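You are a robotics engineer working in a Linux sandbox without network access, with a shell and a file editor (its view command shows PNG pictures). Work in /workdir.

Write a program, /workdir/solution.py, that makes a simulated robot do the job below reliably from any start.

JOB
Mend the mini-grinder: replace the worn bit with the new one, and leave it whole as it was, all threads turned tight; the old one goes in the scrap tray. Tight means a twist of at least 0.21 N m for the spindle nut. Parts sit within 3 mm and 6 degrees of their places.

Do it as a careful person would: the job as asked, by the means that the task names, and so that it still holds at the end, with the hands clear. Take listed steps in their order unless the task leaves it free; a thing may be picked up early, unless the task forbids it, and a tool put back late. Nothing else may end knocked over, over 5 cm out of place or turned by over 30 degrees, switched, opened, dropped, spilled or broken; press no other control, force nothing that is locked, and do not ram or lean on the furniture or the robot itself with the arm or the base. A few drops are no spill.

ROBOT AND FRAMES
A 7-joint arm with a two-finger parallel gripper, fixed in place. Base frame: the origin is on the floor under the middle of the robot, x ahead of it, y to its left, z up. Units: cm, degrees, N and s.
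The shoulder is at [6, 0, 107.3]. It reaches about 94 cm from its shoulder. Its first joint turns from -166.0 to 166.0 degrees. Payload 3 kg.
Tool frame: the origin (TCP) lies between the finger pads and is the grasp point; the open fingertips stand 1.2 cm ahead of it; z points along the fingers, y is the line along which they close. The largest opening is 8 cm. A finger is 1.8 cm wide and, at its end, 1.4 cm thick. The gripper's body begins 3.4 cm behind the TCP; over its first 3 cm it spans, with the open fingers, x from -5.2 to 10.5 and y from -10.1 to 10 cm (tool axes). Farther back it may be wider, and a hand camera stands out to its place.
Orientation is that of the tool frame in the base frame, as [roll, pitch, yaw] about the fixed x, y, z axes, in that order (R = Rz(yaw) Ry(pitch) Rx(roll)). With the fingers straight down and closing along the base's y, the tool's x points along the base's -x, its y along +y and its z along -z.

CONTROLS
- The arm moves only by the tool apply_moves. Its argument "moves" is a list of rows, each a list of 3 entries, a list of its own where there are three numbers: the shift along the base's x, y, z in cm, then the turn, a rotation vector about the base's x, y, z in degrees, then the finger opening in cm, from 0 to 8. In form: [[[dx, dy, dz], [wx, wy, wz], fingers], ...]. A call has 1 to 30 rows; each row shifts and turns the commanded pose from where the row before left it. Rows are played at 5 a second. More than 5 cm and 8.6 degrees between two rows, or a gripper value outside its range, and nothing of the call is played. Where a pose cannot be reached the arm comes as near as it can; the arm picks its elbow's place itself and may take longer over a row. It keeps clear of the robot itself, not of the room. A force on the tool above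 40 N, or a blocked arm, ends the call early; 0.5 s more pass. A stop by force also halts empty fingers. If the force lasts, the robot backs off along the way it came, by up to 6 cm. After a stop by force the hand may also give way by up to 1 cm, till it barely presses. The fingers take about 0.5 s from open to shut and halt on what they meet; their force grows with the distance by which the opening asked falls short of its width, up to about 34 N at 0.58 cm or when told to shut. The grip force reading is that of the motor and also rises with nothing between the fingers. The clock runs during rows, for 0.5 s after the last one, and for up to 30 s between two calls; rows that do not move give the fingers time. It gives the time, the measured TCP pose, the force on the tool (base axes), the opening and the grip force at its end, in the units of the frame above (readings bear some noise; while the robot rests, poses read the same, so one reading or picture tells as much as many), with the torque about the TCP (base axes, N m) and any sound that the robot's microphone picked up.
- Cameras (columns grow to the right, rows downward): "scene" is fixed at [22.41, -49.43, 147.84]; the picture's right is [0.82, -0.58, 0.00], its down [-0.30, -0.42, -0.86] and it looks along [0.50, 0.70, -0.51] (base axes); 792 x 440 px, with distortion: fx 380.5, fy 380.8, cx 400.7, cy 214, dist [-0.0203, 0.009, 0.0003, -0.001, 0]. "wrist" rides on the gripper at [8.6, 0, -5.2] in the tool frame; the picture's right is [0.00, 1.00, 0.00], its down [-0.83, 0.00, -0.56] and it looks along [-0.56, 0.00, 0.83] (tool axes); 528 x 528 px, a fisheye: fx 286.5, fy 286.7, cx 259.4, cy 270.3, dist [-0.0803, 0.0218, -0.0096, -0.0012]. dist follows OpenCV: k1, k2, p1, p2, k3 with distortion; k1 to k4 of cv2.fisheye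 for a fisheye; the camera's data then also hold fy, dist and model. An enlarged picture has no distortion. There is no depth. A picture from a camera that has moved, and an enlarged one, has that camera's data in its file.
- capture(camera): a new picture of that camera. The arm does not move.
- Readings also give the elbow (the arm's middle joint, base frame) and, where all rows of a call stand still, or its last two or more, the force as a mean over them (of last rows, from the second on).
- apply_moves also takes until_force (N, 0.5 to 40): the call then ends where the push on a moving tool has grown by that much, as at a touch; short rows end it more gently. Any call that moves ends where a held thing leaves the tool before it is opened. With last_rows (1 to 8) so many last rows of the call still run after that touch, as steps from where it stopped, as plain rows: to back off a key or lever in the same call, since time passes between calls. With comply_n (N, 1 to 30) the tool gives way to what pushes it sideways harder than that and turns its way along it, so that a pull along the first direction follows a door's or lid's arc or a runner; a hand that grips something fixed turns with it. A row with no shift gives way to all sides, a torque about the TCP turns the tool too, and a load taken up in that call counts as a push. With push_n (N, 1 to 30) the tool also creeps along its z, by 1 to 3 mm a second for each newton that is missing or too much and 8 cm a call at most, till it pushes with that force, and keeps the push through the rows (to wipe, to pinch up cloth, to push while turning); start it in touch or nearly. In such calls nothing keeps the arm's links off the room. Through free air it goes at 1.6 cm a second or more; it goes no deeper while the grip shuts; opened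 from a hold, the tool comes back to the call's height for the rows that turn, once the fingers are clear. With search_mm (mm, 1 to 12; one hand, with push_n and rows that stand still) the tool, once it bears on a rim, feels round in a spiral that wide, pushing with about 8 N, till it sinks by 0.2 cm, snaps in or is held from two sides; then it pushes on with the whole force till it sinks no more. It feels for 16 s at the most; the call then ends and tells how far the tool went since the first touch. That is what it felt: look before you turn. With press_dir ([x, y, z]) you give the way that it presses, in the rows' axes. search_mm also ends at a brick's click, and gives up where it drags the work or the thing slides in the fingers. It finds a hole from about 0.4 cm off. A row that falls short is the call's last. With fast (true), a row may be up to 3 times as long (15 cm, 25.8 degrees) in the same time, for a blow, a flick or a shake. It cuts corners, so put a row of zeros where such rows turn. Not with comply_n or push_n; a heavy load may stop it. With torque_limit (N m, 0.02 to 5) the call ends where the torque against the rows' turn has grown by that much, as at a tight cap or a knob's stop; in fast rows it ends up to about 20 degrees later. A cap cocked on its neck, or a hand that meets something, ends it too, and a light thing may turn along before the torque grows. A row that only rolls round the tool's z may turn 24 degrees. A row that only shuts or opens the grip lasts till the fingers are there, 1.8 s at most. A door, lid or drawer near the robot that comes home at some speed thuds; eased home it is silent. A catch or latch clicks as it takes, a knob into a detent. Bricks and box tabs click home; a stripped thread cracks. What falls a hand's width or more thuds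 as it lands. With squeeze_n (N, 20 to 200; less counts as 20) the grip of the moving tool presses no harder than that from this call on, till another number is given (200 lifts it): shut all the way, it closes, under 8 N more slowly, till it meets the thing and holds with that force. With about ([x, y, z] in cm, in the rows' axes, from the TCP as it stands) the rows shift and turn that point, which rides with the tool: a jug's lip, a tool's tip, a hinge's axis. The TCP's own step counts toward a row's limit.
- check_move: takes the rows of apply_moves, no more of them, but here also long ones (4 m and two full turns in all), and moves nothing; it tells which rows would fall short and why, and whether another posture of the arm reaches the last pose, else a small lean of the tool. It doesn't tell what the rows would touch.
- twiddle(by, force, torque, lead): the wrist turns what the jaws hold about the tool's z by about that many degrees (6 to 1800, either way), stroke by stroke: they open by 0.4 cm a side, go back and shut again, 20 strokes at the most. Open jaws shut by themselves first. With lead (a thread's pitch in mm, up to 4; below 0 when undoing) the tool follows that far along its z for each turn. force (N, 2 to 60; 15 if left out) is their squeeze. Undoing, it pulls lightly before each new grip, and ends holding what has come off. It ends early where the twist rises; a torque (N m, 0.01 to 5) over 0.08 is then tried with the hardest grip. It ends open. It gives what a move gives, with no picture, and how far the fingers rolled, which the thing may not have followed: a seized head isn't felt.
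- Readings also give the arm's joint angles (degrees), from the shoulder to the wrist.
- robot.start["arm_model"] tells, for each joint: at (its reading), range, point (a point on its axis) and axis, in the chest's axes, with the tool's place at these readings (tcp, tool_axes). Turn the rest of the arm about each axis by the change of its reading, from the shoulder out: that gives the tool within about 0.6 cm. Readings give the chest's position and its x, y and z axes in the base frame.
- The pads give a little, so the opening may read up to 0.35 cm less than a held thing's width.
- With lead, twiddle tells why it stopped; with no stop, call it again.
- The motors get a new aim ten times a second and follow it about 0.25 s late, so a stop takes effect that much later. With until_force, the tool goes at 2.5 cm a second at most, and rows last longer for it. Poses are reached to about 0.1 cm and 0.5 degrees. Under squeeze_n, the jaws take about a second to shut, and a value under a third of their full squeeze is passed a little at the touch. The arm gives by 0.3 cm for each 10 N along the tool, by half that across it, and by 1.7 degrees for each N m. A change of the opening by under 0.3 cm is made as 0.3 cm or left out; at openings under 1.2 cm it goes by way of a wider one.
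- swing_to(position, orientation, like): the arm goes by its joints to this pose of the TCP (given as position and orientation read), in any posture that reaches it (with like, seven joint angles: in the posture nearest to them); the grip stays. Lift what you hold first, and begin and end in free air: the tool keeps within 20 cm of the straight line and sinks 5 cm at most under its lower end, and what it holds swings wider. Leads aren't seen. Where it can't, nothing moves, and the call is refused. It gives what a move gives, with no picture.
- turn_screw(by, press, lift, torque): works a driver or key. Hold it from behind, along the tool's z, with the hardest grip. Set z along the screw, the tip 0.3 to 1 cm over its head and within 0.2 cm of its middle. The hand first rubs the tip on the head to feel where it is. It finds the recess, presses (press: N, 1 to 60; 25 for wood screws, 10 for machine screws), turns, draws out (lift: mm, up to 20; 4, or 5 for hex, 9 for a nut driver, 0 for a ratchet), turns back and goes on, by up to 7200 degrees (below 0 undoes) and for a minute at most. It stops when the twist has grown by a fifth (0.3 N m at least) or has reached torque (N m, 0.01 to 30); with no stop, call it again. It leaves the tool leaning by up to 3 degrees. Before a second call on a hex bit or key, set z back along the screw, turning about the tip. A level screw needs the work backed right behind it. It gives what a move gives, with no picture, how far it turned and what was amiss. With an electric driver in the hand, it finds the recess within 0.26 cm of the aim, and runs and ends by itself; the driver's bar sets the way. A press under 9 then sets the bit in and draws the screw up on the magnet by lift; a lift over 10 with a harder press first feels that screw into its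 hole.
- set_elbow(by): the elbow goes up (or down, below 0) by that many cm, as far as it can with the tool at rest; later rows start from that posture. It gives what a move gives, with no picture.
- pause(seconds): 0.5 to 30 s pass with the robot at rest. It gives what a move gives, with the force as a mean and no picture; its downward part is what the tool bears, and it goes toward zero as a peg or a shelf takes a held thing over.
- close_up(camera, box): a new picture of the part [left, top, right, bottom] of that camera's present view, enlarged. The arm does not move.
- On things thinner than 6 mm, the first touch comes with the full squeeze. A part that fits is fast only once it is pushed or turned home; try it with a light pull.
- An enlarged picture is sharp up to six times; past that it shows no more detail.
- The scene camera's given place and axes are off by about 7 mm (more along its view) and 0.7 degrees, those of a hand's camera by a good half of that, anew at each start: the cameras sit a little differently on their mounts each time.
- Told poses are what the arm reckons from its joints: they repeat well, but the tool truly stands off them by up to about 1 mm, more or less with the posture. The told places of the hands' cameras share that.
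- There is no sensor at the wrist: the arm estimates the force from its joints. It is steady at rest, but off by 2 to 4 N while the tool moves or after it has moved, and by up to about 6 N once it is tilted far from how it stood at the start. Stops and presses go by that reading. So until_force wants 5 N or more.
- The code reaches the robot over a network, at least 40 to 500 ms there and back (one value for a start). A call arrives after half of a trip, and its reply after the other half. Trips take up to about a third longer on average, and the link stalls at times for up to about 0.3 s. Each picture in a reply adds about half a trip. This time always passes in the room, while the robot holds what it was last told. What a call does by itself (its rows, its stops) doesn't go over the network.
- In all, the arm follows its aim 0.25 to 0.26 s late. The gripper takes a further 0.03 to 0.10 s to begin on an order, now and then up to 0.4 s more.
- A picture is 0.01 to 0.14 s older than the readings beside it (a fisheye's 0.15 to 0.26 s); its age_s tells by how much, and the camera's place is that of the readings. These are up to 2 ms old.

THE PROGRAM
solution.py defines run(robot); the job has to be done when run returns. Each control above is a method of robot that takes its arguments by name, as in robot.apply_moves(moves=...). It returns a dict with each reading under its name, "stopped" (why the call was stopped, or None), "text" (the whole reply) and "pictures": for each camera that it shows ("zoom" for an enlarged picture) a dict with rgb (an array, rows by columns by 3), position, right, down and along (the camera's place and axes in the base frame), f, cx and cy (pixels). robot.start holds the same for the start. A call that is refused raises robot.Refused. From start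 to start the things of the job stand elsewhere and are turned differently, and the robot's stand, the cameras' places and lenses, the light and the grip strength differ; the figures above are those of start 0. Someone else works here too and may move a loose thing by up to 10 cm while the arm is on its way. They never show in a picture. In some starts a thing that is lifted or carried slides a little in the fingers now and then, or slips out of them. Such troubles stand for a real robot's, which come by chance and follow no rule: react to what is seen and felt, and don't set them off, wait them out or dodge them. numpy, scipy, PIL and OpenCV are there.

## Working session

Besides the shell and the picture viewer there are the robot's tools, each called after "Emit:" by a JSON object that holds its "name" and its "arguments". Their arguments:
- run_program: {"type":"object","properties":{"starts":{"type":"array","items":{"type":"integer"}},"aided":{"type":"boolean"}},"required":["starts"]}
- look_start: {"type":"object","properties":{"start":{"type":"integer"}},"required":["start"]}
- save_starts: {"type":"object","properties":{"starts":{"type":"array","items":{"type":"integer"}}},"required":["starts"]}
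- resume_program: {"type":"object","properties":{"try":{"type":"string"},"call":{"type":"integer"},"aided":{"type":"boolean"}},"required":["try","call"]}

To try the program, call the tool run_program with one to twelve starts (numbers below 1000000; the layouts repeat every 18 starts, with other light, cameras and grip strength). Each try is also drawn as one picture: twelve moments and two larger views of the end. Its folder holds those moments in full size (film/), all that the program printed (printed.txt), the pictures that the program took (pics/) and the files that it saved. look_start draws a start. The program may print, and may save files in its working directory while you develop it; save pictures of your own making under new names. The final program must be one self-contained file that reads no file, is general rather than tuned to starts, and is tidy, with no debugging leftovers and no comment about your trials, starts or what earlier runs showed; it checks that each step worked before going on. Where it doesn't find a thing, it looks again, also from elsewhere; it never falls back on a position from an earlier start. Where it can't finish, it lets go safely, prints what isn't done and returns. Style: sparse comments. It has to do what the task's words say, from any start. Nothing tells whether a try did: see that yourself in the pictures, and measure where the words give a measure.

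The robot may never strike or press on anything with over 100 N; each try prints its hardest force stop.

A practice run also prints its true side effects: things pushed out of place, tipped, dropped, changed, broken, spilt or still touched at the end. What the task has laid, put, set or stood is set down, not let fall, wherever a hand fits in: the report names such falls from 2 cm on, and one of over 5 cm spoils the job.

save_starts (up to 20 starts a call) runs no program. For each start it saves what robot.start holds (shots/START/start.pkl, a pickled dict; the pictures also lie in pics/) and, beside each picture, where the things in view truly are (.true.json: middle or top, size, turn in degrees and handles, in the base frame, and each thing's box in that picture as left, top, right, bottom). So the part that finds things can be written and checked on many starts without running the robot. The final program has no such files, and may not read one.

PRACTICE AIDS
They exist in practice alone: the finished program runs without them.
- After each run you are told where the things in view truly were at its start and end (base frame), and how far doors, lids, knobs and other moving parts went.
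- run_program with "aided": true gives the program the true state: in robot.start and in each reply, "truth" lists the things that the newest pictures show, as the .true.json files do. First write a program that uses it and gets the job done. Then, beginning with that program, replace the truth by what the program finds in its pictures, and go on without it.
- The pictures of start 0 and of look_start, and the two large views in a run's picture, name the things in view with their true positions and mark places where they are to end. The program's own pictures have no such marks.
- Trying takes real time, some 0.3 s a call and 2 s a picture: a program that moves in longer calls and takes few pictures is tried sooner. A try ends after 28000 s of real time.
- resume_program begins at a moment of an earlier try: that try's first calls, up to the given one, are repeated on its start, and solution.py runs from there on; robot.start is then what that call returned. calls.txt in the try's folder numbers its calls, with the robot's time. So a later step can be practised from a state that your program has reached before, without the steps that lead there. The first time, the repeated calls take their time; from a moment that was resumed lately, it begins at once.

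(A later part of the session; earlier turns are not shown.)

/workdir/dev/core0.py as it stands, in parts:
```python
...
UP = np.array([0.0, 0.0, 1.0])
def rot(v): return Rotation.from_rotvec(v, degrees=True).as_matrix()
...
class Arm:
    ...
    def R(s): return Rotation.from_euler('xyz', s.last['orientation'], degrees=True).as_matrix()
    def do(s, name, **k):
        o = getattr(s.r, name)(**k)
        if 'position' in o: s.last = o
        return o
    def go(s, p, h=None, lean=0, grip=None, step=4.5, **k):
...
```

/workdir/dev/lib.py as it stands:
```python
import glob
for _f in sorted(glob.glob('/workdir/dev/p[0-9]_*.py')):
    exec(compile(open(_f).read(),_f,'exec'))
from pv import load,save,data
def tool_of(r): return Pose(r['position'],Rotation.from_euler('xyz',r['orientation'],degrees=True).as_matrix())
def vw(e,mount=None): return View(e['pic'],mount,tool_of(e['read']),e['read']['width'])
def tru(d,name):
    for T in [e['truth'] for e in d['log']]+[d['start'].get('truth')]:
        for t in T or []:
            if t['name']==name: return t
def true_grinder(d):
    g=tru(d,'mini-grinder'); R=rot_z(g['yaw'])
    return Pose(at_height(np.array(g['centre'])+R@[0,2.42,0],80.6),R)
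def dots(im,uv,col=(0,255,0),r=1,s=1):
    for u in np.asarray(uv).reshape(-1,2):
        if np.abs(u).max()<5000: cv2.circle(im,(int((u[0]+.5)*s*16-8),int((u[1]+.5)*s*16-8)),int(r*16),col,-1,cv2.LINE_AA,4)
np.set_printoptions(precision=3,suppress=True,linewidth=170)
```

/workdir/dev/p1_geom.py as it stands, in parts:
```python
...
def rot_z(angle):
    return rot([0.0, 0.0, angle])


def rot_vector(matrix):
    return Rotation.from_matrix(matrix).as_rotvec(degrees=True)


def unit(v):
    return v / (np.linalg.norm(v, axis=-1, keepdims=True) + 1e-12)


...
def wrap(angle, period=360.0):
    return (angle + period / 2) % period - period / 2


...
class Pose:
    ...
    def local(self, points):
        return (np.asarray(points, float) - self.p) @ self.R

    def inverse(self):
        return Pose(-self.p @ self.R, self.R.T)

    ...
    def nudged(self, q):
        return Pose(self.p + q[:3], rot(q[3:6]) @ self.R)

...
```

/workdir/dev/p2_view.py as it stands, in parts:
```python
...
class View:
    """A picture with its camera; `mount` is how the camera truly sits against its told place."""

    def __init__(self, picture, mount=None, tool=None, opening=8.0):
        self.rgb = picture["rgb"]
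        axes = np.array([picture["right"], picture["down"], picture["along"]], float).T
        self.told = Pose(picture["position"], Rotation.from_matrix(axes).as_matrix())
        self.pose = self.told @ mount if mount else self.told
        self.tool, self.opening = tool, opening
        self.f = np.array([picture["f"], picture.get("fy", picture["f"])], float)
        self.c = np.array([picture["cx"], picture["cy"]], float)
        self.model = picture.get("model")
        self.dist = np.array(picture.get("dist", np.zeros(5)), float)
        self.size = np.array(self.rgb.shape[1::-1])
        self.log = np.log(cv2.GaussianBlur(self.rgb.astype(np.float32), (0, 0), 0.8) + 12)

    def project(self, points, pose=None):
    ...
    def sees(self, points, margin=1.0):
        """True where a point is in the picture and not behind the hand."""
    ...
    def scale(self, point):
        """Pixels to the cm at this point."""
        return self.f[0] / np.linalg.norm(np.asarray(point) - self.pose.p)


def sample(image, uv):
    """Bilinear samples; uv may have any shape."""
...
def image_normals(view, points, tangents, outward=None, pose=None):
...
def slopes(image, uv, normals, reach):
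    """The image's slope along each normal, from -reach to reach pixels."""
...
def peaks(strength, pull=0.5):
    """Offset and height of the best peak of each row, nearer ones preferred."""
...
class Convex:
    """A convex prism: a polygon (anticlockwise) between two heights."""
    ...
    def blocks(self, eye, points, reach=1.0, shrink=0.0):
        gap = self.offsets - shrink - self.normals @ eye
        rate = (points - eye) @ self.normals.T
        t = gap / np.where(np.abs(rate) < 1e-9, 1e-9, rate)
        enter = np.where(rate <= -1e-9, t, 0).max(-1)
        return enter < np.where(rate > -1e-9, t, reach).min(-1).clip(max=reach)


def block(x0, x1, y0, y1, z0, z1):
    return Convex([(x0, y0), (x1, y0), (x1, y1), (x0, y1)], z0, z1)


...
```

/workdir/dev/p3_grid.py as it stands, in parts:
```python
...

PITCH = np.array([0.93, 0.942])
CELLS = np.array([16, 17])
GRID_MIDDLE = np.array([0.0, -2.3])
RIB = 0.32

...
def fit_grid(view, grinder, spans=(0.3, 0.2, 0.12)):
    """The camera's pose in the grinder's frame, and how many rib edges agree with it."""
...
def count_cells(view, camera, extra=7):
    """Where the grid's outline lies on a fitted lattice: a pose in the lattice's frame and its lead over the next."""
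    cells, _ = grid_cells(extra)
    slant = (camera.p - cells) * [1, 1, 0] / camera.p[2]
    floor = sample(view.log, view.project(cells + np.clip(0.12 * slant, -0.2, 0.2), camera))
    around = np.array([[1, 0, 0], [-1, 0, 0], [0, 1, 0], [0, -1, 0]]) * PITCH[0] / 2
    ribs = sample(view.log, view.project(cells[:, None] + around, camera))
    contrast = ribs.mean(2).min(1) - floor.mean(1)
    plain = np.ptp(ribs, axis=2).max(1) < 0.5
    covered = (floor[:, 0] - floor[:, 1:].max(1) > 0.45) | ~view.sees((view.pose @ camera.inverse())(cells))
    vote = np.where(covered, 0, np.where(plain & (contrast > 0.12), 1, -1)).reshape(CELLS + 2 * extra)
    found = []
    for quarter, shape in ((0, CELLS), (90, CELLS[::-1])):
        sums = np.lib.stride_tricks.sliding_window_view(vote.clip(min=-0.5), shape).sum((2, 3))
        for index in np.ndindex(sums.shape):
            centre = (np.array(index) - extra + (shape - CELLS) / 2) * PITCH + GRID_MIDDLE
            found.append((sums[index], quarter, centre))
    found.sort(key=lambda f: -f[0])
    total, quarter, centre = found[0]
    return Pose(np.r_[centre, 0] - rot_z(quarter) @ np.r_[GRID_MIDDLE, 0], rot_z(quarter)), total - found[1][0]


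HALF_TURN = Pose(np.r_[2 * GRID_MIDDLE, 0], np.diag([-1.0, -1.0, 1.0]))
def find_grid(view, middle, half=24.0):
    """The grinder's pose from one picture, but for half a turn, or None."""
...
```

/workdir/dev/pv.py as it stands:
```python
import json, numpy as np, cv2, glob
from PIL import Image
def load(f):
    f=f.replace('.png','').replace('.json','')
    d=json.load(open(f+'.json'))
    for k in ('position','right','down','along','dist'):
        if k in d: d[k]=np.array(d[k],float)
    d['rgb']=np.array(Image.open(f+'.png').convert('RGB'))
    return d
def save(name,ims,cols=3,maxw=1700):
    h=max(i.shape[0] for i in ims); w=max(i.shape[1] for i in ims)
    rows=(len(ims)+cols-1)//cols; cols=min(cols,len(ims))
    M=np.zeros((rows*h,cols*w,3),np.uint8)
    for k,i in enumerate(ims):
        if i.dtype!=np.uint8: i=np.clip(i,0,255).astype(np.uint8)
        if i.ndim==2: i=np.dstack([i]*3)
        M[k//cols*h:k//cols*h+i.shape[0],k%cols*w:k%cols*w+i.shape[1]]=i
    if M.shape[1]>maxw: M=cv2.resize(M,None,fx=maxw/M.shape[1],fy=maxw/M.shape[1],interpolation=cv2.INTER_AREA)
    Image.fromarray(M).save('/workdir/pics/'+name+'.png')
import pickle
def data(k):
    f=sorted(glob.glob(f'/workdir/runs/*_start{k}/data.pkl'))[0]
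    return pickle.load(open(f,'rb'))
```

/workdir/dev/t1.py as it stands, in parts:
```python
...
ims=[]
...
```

```bash
cd /workdir/dev && python3 - <<'EOF'
s=open('p3_grid.py').read()
s=s.replace("PITCH = np.array([0.93, 0.942])","PITCH = np.array([0.9228, 0.9347])").replace("RIB = 0.32","RIB = 0.316")
s=s.replace("| ~view.sees((view.pose @ camera.inverse())(cells))","| (np.abs(slant).max(1) > 1.3)\n    covered |= ~view.sees((view.pose @ camera.inverse())(cells))")
open('p3_grid.py','w').write(s)
EOF
cat > t5.py <<'EOF'
from lib import *
for k in range(18,36):
    d=data(k); G=true_grinder(d); H=find_grid(vw(d['log'][0]),G.p)
    if abs(wrap(H.yaw-G.yaw))>90: H=H@HALF_TURN
    L=[]; X=None
    for j in range(3,8):
        v=vw(d['log'][j],X)
        if j in (5,6):
            H=find_grid(v,H.p,14)
            if abs(wrap(H.yaw-G.yaw))>90: H=H@HALF_TURN
        c,n=fit_grid(v,H,(0.3,0.15,0.1)); L.append((v,c,j))
        def f(q):
            X=Pose(q[:3],rot(q[3:6])); H=G.nudged(q[6:12]); r=[]
            for v,c,j in L:
                E=v.told@X@Pose(c.p*(1+q[12]),c.R).inverse()
                r+=[*(E.p-H.p)/0.02,*rot_vector(E.R@H.R.T)/0.05]
            return np.r_[r,q[:3]/.5,q[3:6]/.5,q[9:11]/.15,q[12]/0.003]
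        r=least_squares(f,np.zeros(13)); e=r.fun[:-9].reshape(-1,6); q=r.x
        X=Pose(q[:3],rot(q[3:6])); H=G.nudged(q[6:12])
    print(k,'X',r.x[:6].round(2),'G',G.local(H.p).round(2),r.x[9:12].round(2),'sc%',round(r.x[12]*100,2),'mm',(e[:,:3].std(0)*.2).round(2),'deg',(e[:,3:].std(0)*.05).round(2))
EOF
python3 t5.py
```

```text
18 X [-0.06 -0.49 -0.28  0.08  0.04 -0.23] G [ 0.02 -0.13 -0.21] [ 0.35 -0.27  0.32] sc% 0.04 mm [0.24 0.26 0.19] deg [0.09 0.14 0.09]
19 X [-0.12  0.12  0.53  0.41  0.03 -0.28] G [-0.04 -0.27  0.01] [ 0.26  0.1  -0.42] sc% 0.1 mm [0.12 0.14 0.27] deg [0.09 0.07 0.05]
20 X [-0.04 -0.12 -0.13 -0.01  0.52  0.6 ] G [-0.03 -0.29 -0.12] [ 0.26  0.   -0.44] sc% -0.0 mm [0.07 0.13 0.31] deg [0.1  0.09 0.09]
21 X [-0.04 -0.51 -0.33  0.05  0.02 -0.28] G [ 0.01 -0.26 -0.04] [ 0.19 -0.06 -0.14] sc% 0.0 mm [0.08 0.09 0.14] deg [0.1  0.16 0.03]
22 X [-0.63  0.34  0.04  0.06  0.59 -0.25] G [ 0.04 -0.26 -0.31] [ 0.29 -0.17  0.24] sc% 0.47 mm [1.05 1.03 0.41] deg [0.16 0.12 0.18]
23 X [ 0.12  0.16 -0.76  0.05  0.28  0.21] G [ 0.11 -0.12  0.02] [ 0.13 -0.21  0.21] sc% 0.37 mm [0.5  0.24 0.52] deg [0.14 0.16 0.08]
24 X [0.04 0.21 0.16 0.95 0.23 0.21] G [-0.01 -0.21 -0.12] [ 0.01 -0.   -0.3 ] sc% 0.02 mm [0.21 0.12 0.17] deg [0.09 0.06 0.07]
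25 X [-0.37 -0.33 -0.65 -0.17  0.22  0.09] G [-0.   -0.26 -0.06] [ 0.35 -0.08  0.38] sc% -0.35 mm [0.43 0.26 0.15] deg [0.1  0.16 0.1 ]
26 X [-0.51 -0.12  0.35  0.15 -0.05 -0.35] G [-0.12 -0.29 -0.17] [ 0.12  0.08 -0.58] sc% 0.12 mm [0.13 0.08 0.11] deg [0.09 0.09 0.05]
27 X [-0.05  0.2   0.19  0.13 -0.05  0.32] G [ 0.02 -0.23 -0.15] [ 0.08 -0.03  0.26] sc% 0.0 mm [0.08 0.17 0.16] deg [0.09 0.12 0.04]
28 X [ 0.02 -0.07 -0.11  0.1  -0.64  1.23] G [ 0.04 -0.34 -0.07] [ 0.09 -0.   -0.89] sc% 0.28 mm [0.17 0.1  0.29] deg [0.1  0.09 0.14]
29 X [-0.21  0.13  0.12  0.01  0.14 -0.2 ] G [ 0.03 -0.25  0.03] [ 0.1  -0.06 -0.11] sc% 0.12 mm [0.08 0.05 0.12] deg [0.1  0.1  0.04]
30 X [-0.01  0.25  0.51  0.16 -0.04  0.14] G [ 0.04 -0.2  -0.09] [ 0.27 -0.09 -0.23] sc% 0.42 mm [0.12 0.21 0.23] deg [0.1  0.13 0.03]
31 X [-0.32  0.33  0.04 -0.02 -0.41 -0.13] G [ 0.04 -0.16 -0.05] [ 0.03 -0.02 -0.48] sc% 0.05 mm [0.05 0.16 0.21] deg [0.09 0.06 0.04]
32 X [ 0.66 -0.26  0.42 -0.16  0.25  0.08] G [-0.06 -0.33 -0.42] [0.06 0.34 0.37] sc% -0.09 mm [1.32 1.65 0.74] deg [0.63 0.54 0.13]
33 X [-0.04 -0.14  1.12  0.03  0.05  0.17] G [ 0.01 -0.2  -0.02] [ 0.17 -0.22 -0.23] sc% 0.03 mm [0.17 0.08 0.23] deg [0.09 0.12 0.03]
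34 X [-0.08 -0.19 -0.44  0.59  0.46 -1.27] G [-0.12 -0.2  -0.23] [ 0.61 -0.23  1.13] sc% 0.02 mm [0.92 1.58 0.76] deg [0.26 0.28 0.19]
35 X [-0.07  0.03  0.19 -0.02 -0.33  0.5 ] G [ 0.14 -0.27 -0.12] [ 0.06 -0.2  -0.96] sc% 0.06 mm [0.5  0.21 0.63] deg [0.15 0.05 0.19]
```

```bash
cd /workdir/dev && cat > s2.py <<'EOF'
def run(robot):
    a = Arm(robot); c=robot.start['pictures']['scene']; print(c['position'],c['along'])
    T=np.array([42,-8,128.])
    d=T-c['position']; az=np.degrees(np.arctan2(d[1],d[0]))
    for h in (az+90,az+180,az-90,az-45):
        a.go(T,h); a.do('pause',seconds=0.5)
        q=(T+[0,0,9]-c['position'])@np.array([c['right'],c['down'],c['along']]).T
        u,v=q[0]/q[2]*c['f']+c['cx'],q[1]/q[2]*c['f']+c['cy']; print(u,v)
        r=c['f']*18/q[2]
        o=robot.close_up(camera='scene',box=[int(max(0,u-r)),int(max(0,v-r)),int(u+r),int(v+r)])
        a.log.append(dict(tag='hand',pic=o['pictures']['zoom'],read={k:v for k,v in a.last.items() if k!='pictures'},truth=None))
    pickle.dump(dict(start=robot.start,log=a.log),open('data.pkl','wb'))
EOF
cat core0.py s2.py > ../solution.py; python3 -c "
import pickle
for k in (3,9,10,13,14,15):
    c=pickle.load(open(f'/workdir/shots/{k}/start.pkl','rb'))['pictures']['scene']; print(k,c['position'],c['along'])"
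sed -i 's/T=np.array(\[42,-8,128.\])/T=np.array([45,0,116.])/' s2.py; cat core0.py s2.py > ../solution.py
```

```text
3 [  5.66  50.08 131.79] [ 0.8121  0.0913 -0.5763]
9 [ 22.54 -64.68 131.69] [ 0.6429  0.3744 -0.6682]
10 [ 21.75 -49.33 131.86] [-0.3057  0.8172 -0.4886]
13 [  5.65 -64.6  131.98] [ 0.7966  0.4937 -0.3488]
14 [  5.33 -49.54 131.68] [ 0.4097  0.5699 -0.7123]
15 [ 22.08 -49.26 147.93] [ 0.103   0.9062 -0.4101]
```

Emit:
{"name": "run_program", "arguments": {"starts": [13]}}

```text
start 13: the program ran to its end; ended at 14 s after 12 calls; force stops 0; side effects: none; picture: runs/010_start13/film.png
truly, at the start (base frame, cm): mini-grinder middle [56.3, 53.8, 78.8], turned -8.0 degrees; new bit middle [67.7, 29.4, 74.2], turned -122.0 degrees; splash hood middle [56.8, 57.0, 83.9], turned -8.0 degrees; spindle nut middle [56.7, 56.2, 84.1], turned -8.0 degrees; worn bit middle [56.7, 56.2, 82.1], turned -8.0 degrees; mini scrap top [41.2, 68.7, 73.4], turned -49.0 degrees
truly, at the end (base frame, cm): mini-grinder middle [56.3, 53.8, 78.8], turned -8.0 degrees; new bit middle [67.7, 29.4, 74.2], turned -122.0 degrees; splash hood middle [56.8, 57.0, 83.9], turned -8.0 degrees; spindle nut middle [56.7, 56.2, 84.1], turned -8.0 degrees; worn bit middle [56.7, 56.2, 82.1], turned -8.0 degrees; mini scrap top [41.2, 68.7, 73.4], turned -49.0 degrees
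[  5.65 -64.6  131.98] [ 0.7966  0.4937 -0.3488]
235.6110252612859 131.89557221965376
235.6110252612859 131.89557221965376
235.6110252612859 131.89557221965376
235.6110252612859 131.89557221965376
```

```bash
cd /workdir/dev && cat > t6.py <<'EOF'
from lib import *
d=data(13); ims=[]
for e in d['log']:
    v=vw(e); im=v.rgb.copy(); T=v.tool
    for x in range(-6,13,2):
        for z in range(-24,3,2): 
            if len(ims) in (0,2): dots(im,v.project(T([x,0,z])),(0,255,0) if x and z else (255,0,0),1)
    for y in range(-12,13,2):
        for z in range(-24,3,2): 
            if len(ims)==1: dots(im,v.project(T([0,y,z])),(0,255,0) if y and z else (255,0,0),1)
    ims.append(im)
print(ims[0].shape)
save('m',ims,2)
EOF
python3 t6.py
```

```text
(441, 792, 3)
```

View /workdir/pics/m.png

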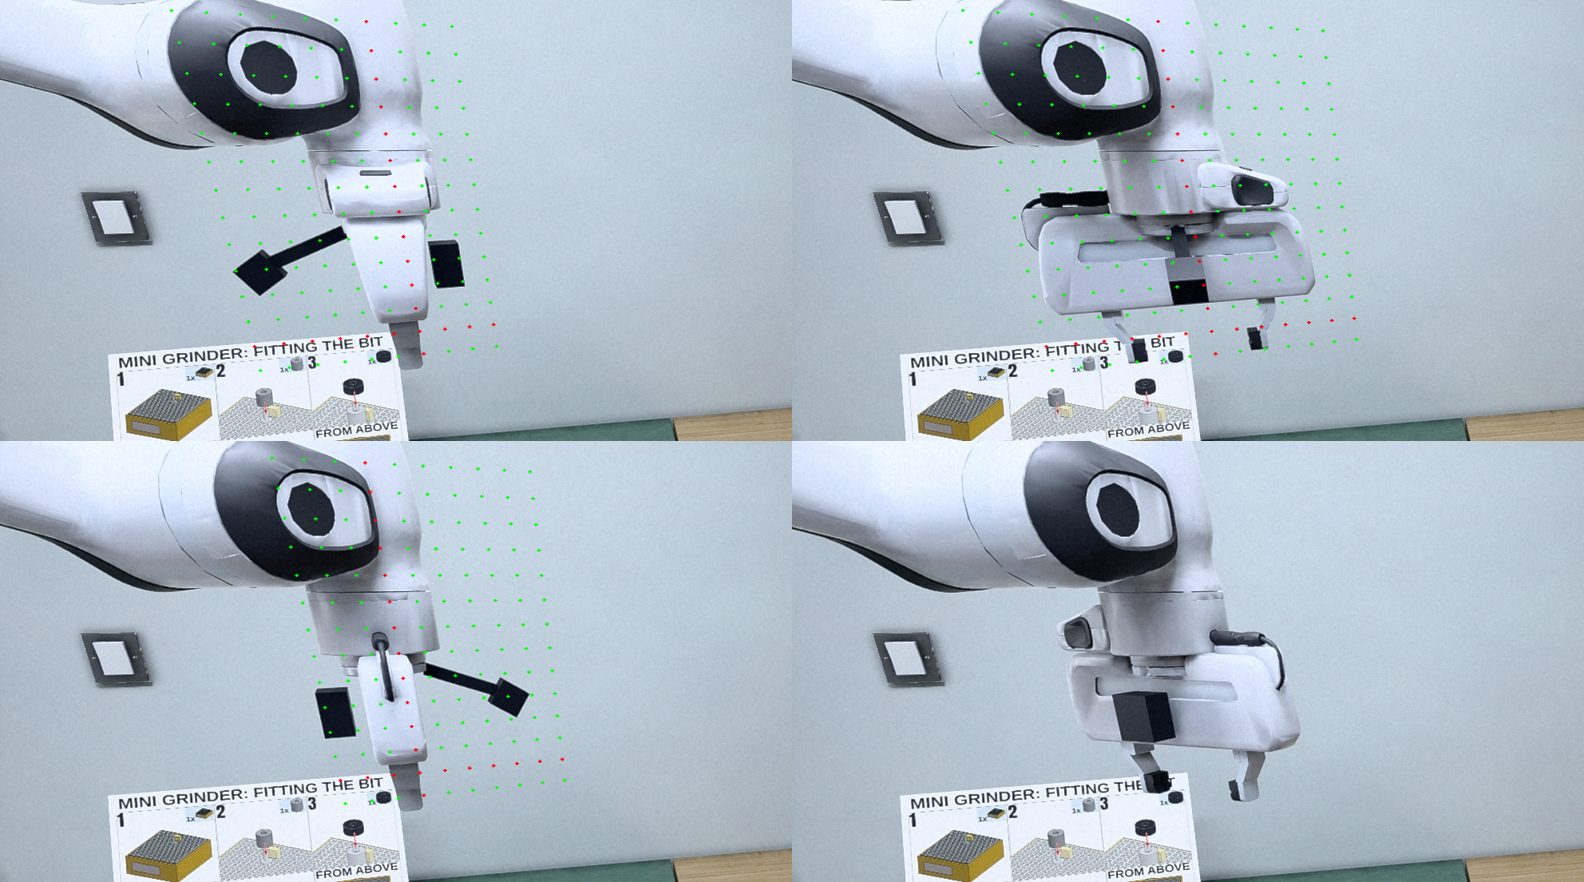

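```bash
cd /workdir/dev && sed -i 's/GRID_MIDDLE = np.array(\[0.0, -2.3\])/GRID_MIDDLE = np.array([0.0, -2.54])/' p3_grid.py && cat > p4_shape.py <<'EOF'
# ---------------------------------------------------------------- parts and their edges

def ramp(x, zero, one):
    return np.clip((x - zero) / (one - zero), 0, 1)


def tints(log):
    """Red and blue against green, and brightness, of a white-balanced log picture."""
    return log[..., 0] - log[..., 1], log[..., 2] - log[..., 1], log.mean(-1)


def is_red(log):
    r, b, _ = tints(log)
    return ramp(r, 0.45, 0.8) * ramp(b, -0.55, -0.35)


def is_rust(log):
    r, b, _ = tints(log)
    return ramp(r, 0.3, 0.5) * ramp(b, -0.2, -0.4)


def is_grey(log):
    r, b, level = tints(log)
    return ramp(r, -0.17, -0.08) * ramp(r - b, 0.5, 0.3) * ramp(b, 0.3, 0.2) * ramp(level, 3.2, 3.6)


def is_black(log):
    r, b, level = tints(log)
    return ramp(level, 4.45, 4.15) * ramp(r, -0.17, -0.08) * ramp(r - b, 0.6, 0.4)


def is_blue(log):
    r, b, _ = tints(log)
    return ramp(b, 0.1, 0.25) * ramp(r, -0.25, -0.45)


def is_yellow(log):
    r, b, _ = tints(log)
    return ramp(b, -0.45, -0.8) * ramp(r, -0.1, 0.0) * ramp(r, 0.55, 0.4)


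def is_table(log):
    r, b, _ = tints(log)
    return ramp(r, -0.06, -0.13) * ramp(b, -0.6, -0.45) * ramp(b, 0.16, 0.08)


def ring(radius, count=48, middle=(0.0, 0.0)):
    a = np.arange(count) * 2 * np.pi / count
    return np.c_[np.cos(a), np.sin(a)] * radius + middle


def line_edges(a, b, face, other, spacing, smooth=False):
    """Rows of point, tangent, the two faces' normals and whether only an outline shows the edge."""
    a, b = np.array(a, float), np.array(b, float)
    count = max(1, round(np.linalg.norm(b - a) / spacing))
    return [np.r_[a + (b - a) * (i + 0.5) / count, unit(b - a), face, other, smooth] for i in range(count)]


def prism_edges(solid, spacing):
    rows, corners = [], solid.polygon
    for i, (a, b) in enumerate(zip(corners, np.roll(corners, -1, 0))):
        side, before = solid.normals[i], solid.normals[(i - 1) % len(corners)]
        rows += line_edges([*a, solid.high], [*b, solid.high], UP, side, spacing)
        rows += line_edges([*a, solid.low], [*b, solid.low], -UP, side, spacing)
        rows += line_edges([*a, solid.low], [*a, solid.high], side, before, spacing, side @ before > 0.8)
    return rows


class Shape:
    def __init__(self, name, solids, edges, colour):
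        self.name, self.solids, self.edges, self.colour = name, solids, np.array(edges), colour
        self.corners = np.vstack([np.c_[s.polygon, np.full(len(s.polygon), z)]
                                  for s in solids for z in (s.low, s.high)])
        self.size = np.linalg.norm(self.corners, axis=1).max()

    def shown(self, pose, view):
        """Points, tangents and outward directions of the edges that the view shows, in the part's frame."""
        point, tangent, face, other, smooth = np.split(self.edges, [3, 6, 9, 12], axis=1)
        eye = pose.local(view.pose.p)
        ray = unit(eye - point)
        front, behind = (ray * face).sum(1) > 0, (ray * other).sum(1) > 0
        keep = np.where(smooth[:, 0] > 0, front ^ behind, front | behind)
        keep[keep] = view.sees(pose(point[keep]), 4)
        for solid in self.solids:
            keep[keep] = ~solid.blocks(eye, point[keep], shrink=0.02)
        return point[keep], tangent[keep], np.where(front[:, None], other, face)[keep]

    def lowest(self, R):
        return (self.corners @ R.T)[:, 2].min()


def bored_cylinder(name, radius, height, bore, colour):
    solid = Convex(ring(radius), -height / 2, height / 2)
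    edges = prism_edges(solid, 0.2)
    for x, y in ring(1.0, 20):
        edges += [np.r_[bore * x, bore * y, s * height / 2, -y, x, 0, s * UP, -x, -y, 0, 0] for s in (1, -1)]
    shape = Shape(name, [solid], edges, colour)
    shape.radius, shape.height = radius, height
    return shape


def hood_shape(w=3.85, d=2.55, h=5.2, tab=(0.68, 1.5, 1.5, 0.0), ear=(4.4, 0.9, 0.65, 0.6, 2.2), t=0.25):
    """Its origin is in the middle of the shell; the open side faces -y."""
    shell = block(-w, w, -d, d, -h / 2, h / 2)
    grip = block(-tab[0], tab[0], tab[3] - tab[1], tab[3] + tab[1], h / 2 - 0.5, h / 2 + tab[2])
    ears = [Convex(ring(ear[2], 20, (s * ear[0], ear[1])), ear[3] - h / 2, ear[4] - h / 2) for s in (1, -1)]
    edges = [e for e in prism_edges(shell, 0.25) if e[1] > 0.01 - d or e[2] > 0.01 - h / 2]
    edges += [e for solid in (grip, *ears) for e in prism_edges(solid, 0.4)]
    front = [0, -1, 0]
    edges += line_edges([t - w, -d, h / 2 - t], [w - t, -d, h / 2 - t], front, -UP, 0.4)
    for s in (1, -1):
        edges += line_edges([s * (w - t), -d, -h / 2], [s * (w - t), -d, h / 2 - t], front, [-s, 0, 0], 0.4)
    return Shape("splash hood", [shell, grip, *ears], edges, is_red)


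def contrast(view):
    r, b, level = tints(view.log)
    return np.dstack([level, 1.5 * r, 1.5 * b]).astype(np.float32)


def edge_evidence(shape, pose, view, reach):
    points, tangents, outward = shape.shown(pose, view)
    uv, normals = image_normals(view, pose(points), tangents @ pose.R.T, outward @ pose.R.T)
    steep = np.linalg.norm(slopes(view.contrast, uv, normals, reach), axis=-1)
    inner = uv[:, None] + (np.arange(-reach, reach + 1) - 2.5)[:, None] * normals[:, None]
    offset, height = peaks(steep * (0.15 + 0.85 * shape.colour(sample(view.log, inner))))
    return points, uv + normals * offset[:, None], normals, height


def fit_part(shape, pose, views, give, frame=np.eye(3), spans=(0.3, 0.15, 0.08, 0.04)):
    """Pulls the part's edges onto those in the views; `give` is how freely it may shift and turn in `frame`."""
    q, give = np.zeros(6), np.array(give, float)

    def posed(q):
        return pose.nudged(np.r_[frame @ q[:3], frame @ q[3:]])

    for span in spans:
        reach = [max(3, round(span * v.scale(pose.p))) for v in views]
        found = [edge_evidence(shape, posed(q), v, r) for v, r in zip(views, reach)]
        if sum(len(f[0]) for f in found) < 20:
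            return pose, 0.0
        weight = np.concatenate([ramp(f[3], 0.004, 0.03) for f in found])
        soft = np.concatenate([np.full(len(f[0]), 0.25 * r) for f, r in zip(found, reach)])

        def misses(q):
            now = posed(q)
            return np.concatenate([((v.project(now(p)) - uv) * n).sum(1) for v, (p, uv, n, _) in zip(views, found)])

        for _ in range(5):
            miss = misses(q)
            slope = np.array([misses(q + 1e-4 * e) - miss for e in np.eye(6)]).T / 1e-4
            w = weight / (1 + (miss / soft) ** 2) ** 2
            q = q - np.linalg.solve(slope.T * w @ slope + np.diag(give ** -2), slope.T * w @ miss + q / give ** 2)
    return posed(q), float(np.mean(weight * (np.abs(misses(q)) < 1.3)))


EOF
python3 - <<'EOF'
s=open('p2_view.py').read()
s=s.replace("def __init__(self, picture, mount=None, tool=None, opening=8.0):","def __init__(self, picture, mount=None, tool=None, opening=8.0, white=0.0):")
s=s.replace("(0, 0), 0.8) + 12)\n","(0, 0), 0.8) + 12) - np.float32(white)\n        self.contrast = contrast(self)\n")
open('p2_view.py','w').write(s)
EOF
cat > t7.py <<'EOF'
from lib import *
G0=Pose([51.88,47.22,80.55],rot_z(-66))
def gv(f):
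    p=load('/workdir/runs/'+f); v=View(p)
    H=find_grid(v,G0.p,14)
    if H is None: return None
    if abs(wrap(H.yaw-G0.yaw))>90: H=H@HALF_TURN
    c,n=fit_grid(v,H,(0.15,0.1)); v.pose=c; return v
def show(shape,pose,vs,name='m',cols=3):
    ims=[]
    for v in vs:
        im=v.rgb.copy(); dots(im,v.project(pose(shape.shown(pose,v)[0])),(0,255,0),0.8); ims.append(im)
    save(name,ims,cols)
if __name__=='__main__':
    hv=[gv(f'003_start0/pics/{n:03d}_zoom') for n in (4,7,9,12,14)]+[gv(f'002_start0/pics/{n:03d}_zoom') for n in (8,11,14)]
    print([v is not None for v in hv]); hv=[v for v in hv if v]
    nv=[gv(f'003_start0/pics/{n:03d}_zoom') for n in (27,38,42,45,49)]; nv=[v for v in nv if v]; print(len(nv))
    for v in nv:
        N=bored_cylinder('n',1.375,1.4,0.42,is_black); p,s=fit_part(N,Pose([0,0,3.55]),[v],[1,1,1,.01,.01,.01]); print(p.p,s)
    p,s=fit_part(N,Pose([0,0,3.55]),nv,[1,1,1,.01,.01,.01]); print('nut',p.p,s)
    S=hood_shape(); p,s=fit_part(S,Pose([0,0.72,2.65]),hv,[1,1,1,.01,.01,.01]); print('hood',p.p,s)
    show(S,p,hv[1:7])
EOF
python3 t7.py
```

```text
[True, False, True, True, True, False, False, True]
3
[0.003 0.196 3.222] 0.8436294794082642
[-0.001  0.168  3.434] 0.9230769276618958
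[-0.017 -0.208  3.488] 0.9166259169578552
nut [ 0.006 -0.042  3.642] 0.7404484748840332
hood [-0.04   0.664  2.556] 0.42146041989326477
```

```bash
cd /workdir/dev && cat >> p3_grid.py <<'EOF'
def solve_mount(sightings, grinder):
    """The camera's mount and the grinder's pose that fit all (told camera pose, camera in the grinder's frame)."""
    level = Pose(grinder.p, rot_z(grinder.yaw))

    def misses(q):
        mount, pose = Pose(q[:3], rot(q[3:6])), level.nudged(q[6:])
        seen = [told @ mount @ camera.inverse() for told, camera in sightings]
        rows = [np.r_[(s.p - pose.p) / 0.02, rot_vector(s.R @ pose.R.T) / 0.07] for s in seen]
        return np.r_[np.ravel(rows), q[:6] / 0.5, q[9:11] / 0.15]

    fit = least_squares(misses, np.zeros(12))
    scatter = 0.02 * np.abs(fit.fun[:-8].reshape(-1, 6)[:, :3]).max()
    return Pose(fit.x[:3], rot(fit.x[3:6])), level.nudged(fit.x[6:]), scatter


EOF
cat > t7.py <<'EOF'
from lib import *
G0=Pose([51.88,47.22,80.55],rot_z(-66))
S=[]
for n in (4,9,12,14,38,42):
    v=View(load(f'/workdir/runs/003_start0/pics/{n:03d}_zoom')); H=find_grid(v,G0.p,14)
    if H is None: continue
    if abs(wrap(H.yaw-G0.yaw))>90: H=H@HALF_TURN
    S.append((v.told,fit_grid(v,H,(0.15,0.1))[0]))
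X,G,sc=solve_mount(S,G0)
def gv(f):
    v=View(load('/workdir/runs/'+f),X)
    c,n=fit_grid(v,G); e=G.inverse()@v.pose; v.pose=c; v.n=n; v.e=c.p-e.p; return v
def show(shape,pose,vs,name='m',cols=3):
    ims=[]
    for v in vs:
        im=v.rgb.copy(); dots(im,v.project(pose(shape.shown(pose,v)[0])),(0,255,0),0.8); ims.append(im)
    save(name,ims,cols)
def measure(make,q0,vs,spans=(0.3,0.2,0.1,0.06,0.06)):
    q=np.array(q0,float)
    for span in spans:
        sh,pose=make(q); F=[]
        for v in vs:
            P,uv,n,h=edge_evidence(sh,pose,v,max(3,round(span*v.scale(pose.p))))
            idx=np.array([np.abs(sh.edges[:,:3]-p).sum(1).argmin() for p in P]); F.append((idx,uv,n,ramp(h,.004,.03)))
        def f(s,pose): return np.concatenate([((v.project(pose(s.edges[i,:3]))-uv)*n).sum(1) for v,(i,uv,n,w) in zip(vs,F)])
        w0=np.concatenate([x[3] for x in F]); r0=f(sh,pose)
        J=np.array([(f(*make(q+1e-5*e))-r0)/1e-5 for e in np.eye(len(q))]).T; dq=np.zeros(len(q))
        for _ in range(10):
            r=r0+J@dq; w=w0/(1+(r/(span*10))**2)**2
            dq=-np.linalg.solve(J.T*w@J+np.eye(len(q))*20,J.T*w@r0)
        q=q+dq
    print(q.round(3),'med',np.median(abs(r)).round(2)); return make(q)
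if __name__=='__main__':
    print(len(S),X.p,rot_vector(X.R),G.p,G.yaw,sc)
    hv=[gv(f'003_start0/pics/{n:03d}_zoom') for n in (4,7,9,12,14,18)]+[gv(f'002_start0/pics/{n:03d}_zoom') for n in (8,11,14)]
    nv=[gv(f'003_start0/pics/{n:03d}_zoom') for n in (27,38,39,42,43,45,46,49,50)]
    print([(v.n,v.e.round(2).tolist()) for v in hv+nv])
    nv=[v for v in nv if v.n>100]
    measure(lambda q:(bored_cylinder('n',q[3],q[4],q[5],is_black),Pose(q[:3])),[0,0,3.55,1.375,1.41,.42],nv)
    bv=[gv(f'005_start0/pics/{n:03d}_zoom') for n in (35,49,50,53)]; print([v.n for v in bv])
    measure(lambda q:(bored_cylinder('n',q[3],q[4],q[5],is_rust),Pose(q[:3])),[0,0,1.6,1.25,2.51,.44],[v for v in bv if v.n>60])
    sh,p=measure(lambda q:(hood_shape(*q[3:6],tuple(q[6:10]),tuple(q[10:15]),q[15]),Pose(q[:3])),[0,.72,2.65,3.85,2.55,5.2,.68,1.5,1.5,0,4.4,.9,.65,.6,2.2,.25],hv)
    show(sh,p,[hv[i] for i in (1,2,3,4,5,6)])
EOF
python3 t7.py
```

```text
5 [-0.027  2.381 -4.333] [-0.005 -0.721  0.778] [52.    47.354 85.32 ] -66.71875907680233 1.213064094497497
[(51, [-0.32, 0.28, 0.04]), (243, [0.02, 0.11, -0.11]), (271, [-0.11, -0.09, -0.01]), (130, [-0.31, 0.22, 0.11]), (320, [0.04, 0.19, -0.02]), (0, [0.0, 0.0, 0.0]), (35, [0.7, -0.23, -0.86]), (264, [0.14, 0.03, 0.0]), (287, [-0.14, -0.14, 0.08]), (199, [-0.08, 0.23, 0.15]), (444, [0.06, -0.37, 0.09]), (17, [1.21, -0.03, 1.25]), (264, [0.04, 0.16, 0.16]), (18, [-1.46, -0.89, 1.64]), (421, [-0.02, -0.19, 0.05]), (72, [-0.06, -0.19, 0.1]), (407, [0.24, 0.06, -0.03]), (73, [0.23, 0.08, -0.04])]
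[-0.012 -0.063  3.637  1.345  1.363  0.412] med 0.94
[188, 129, 28, 0]
[-0.059 -0.037  1.76   1.225  2.419  0.4  ] med 0.78
[-0.004  0.721  2.578  3.782  2.525  4.9    0.679  1.46   1.569 -0.003  4.485  0.934  0.606  0.495  1.977 -0.013] med 0.92
```

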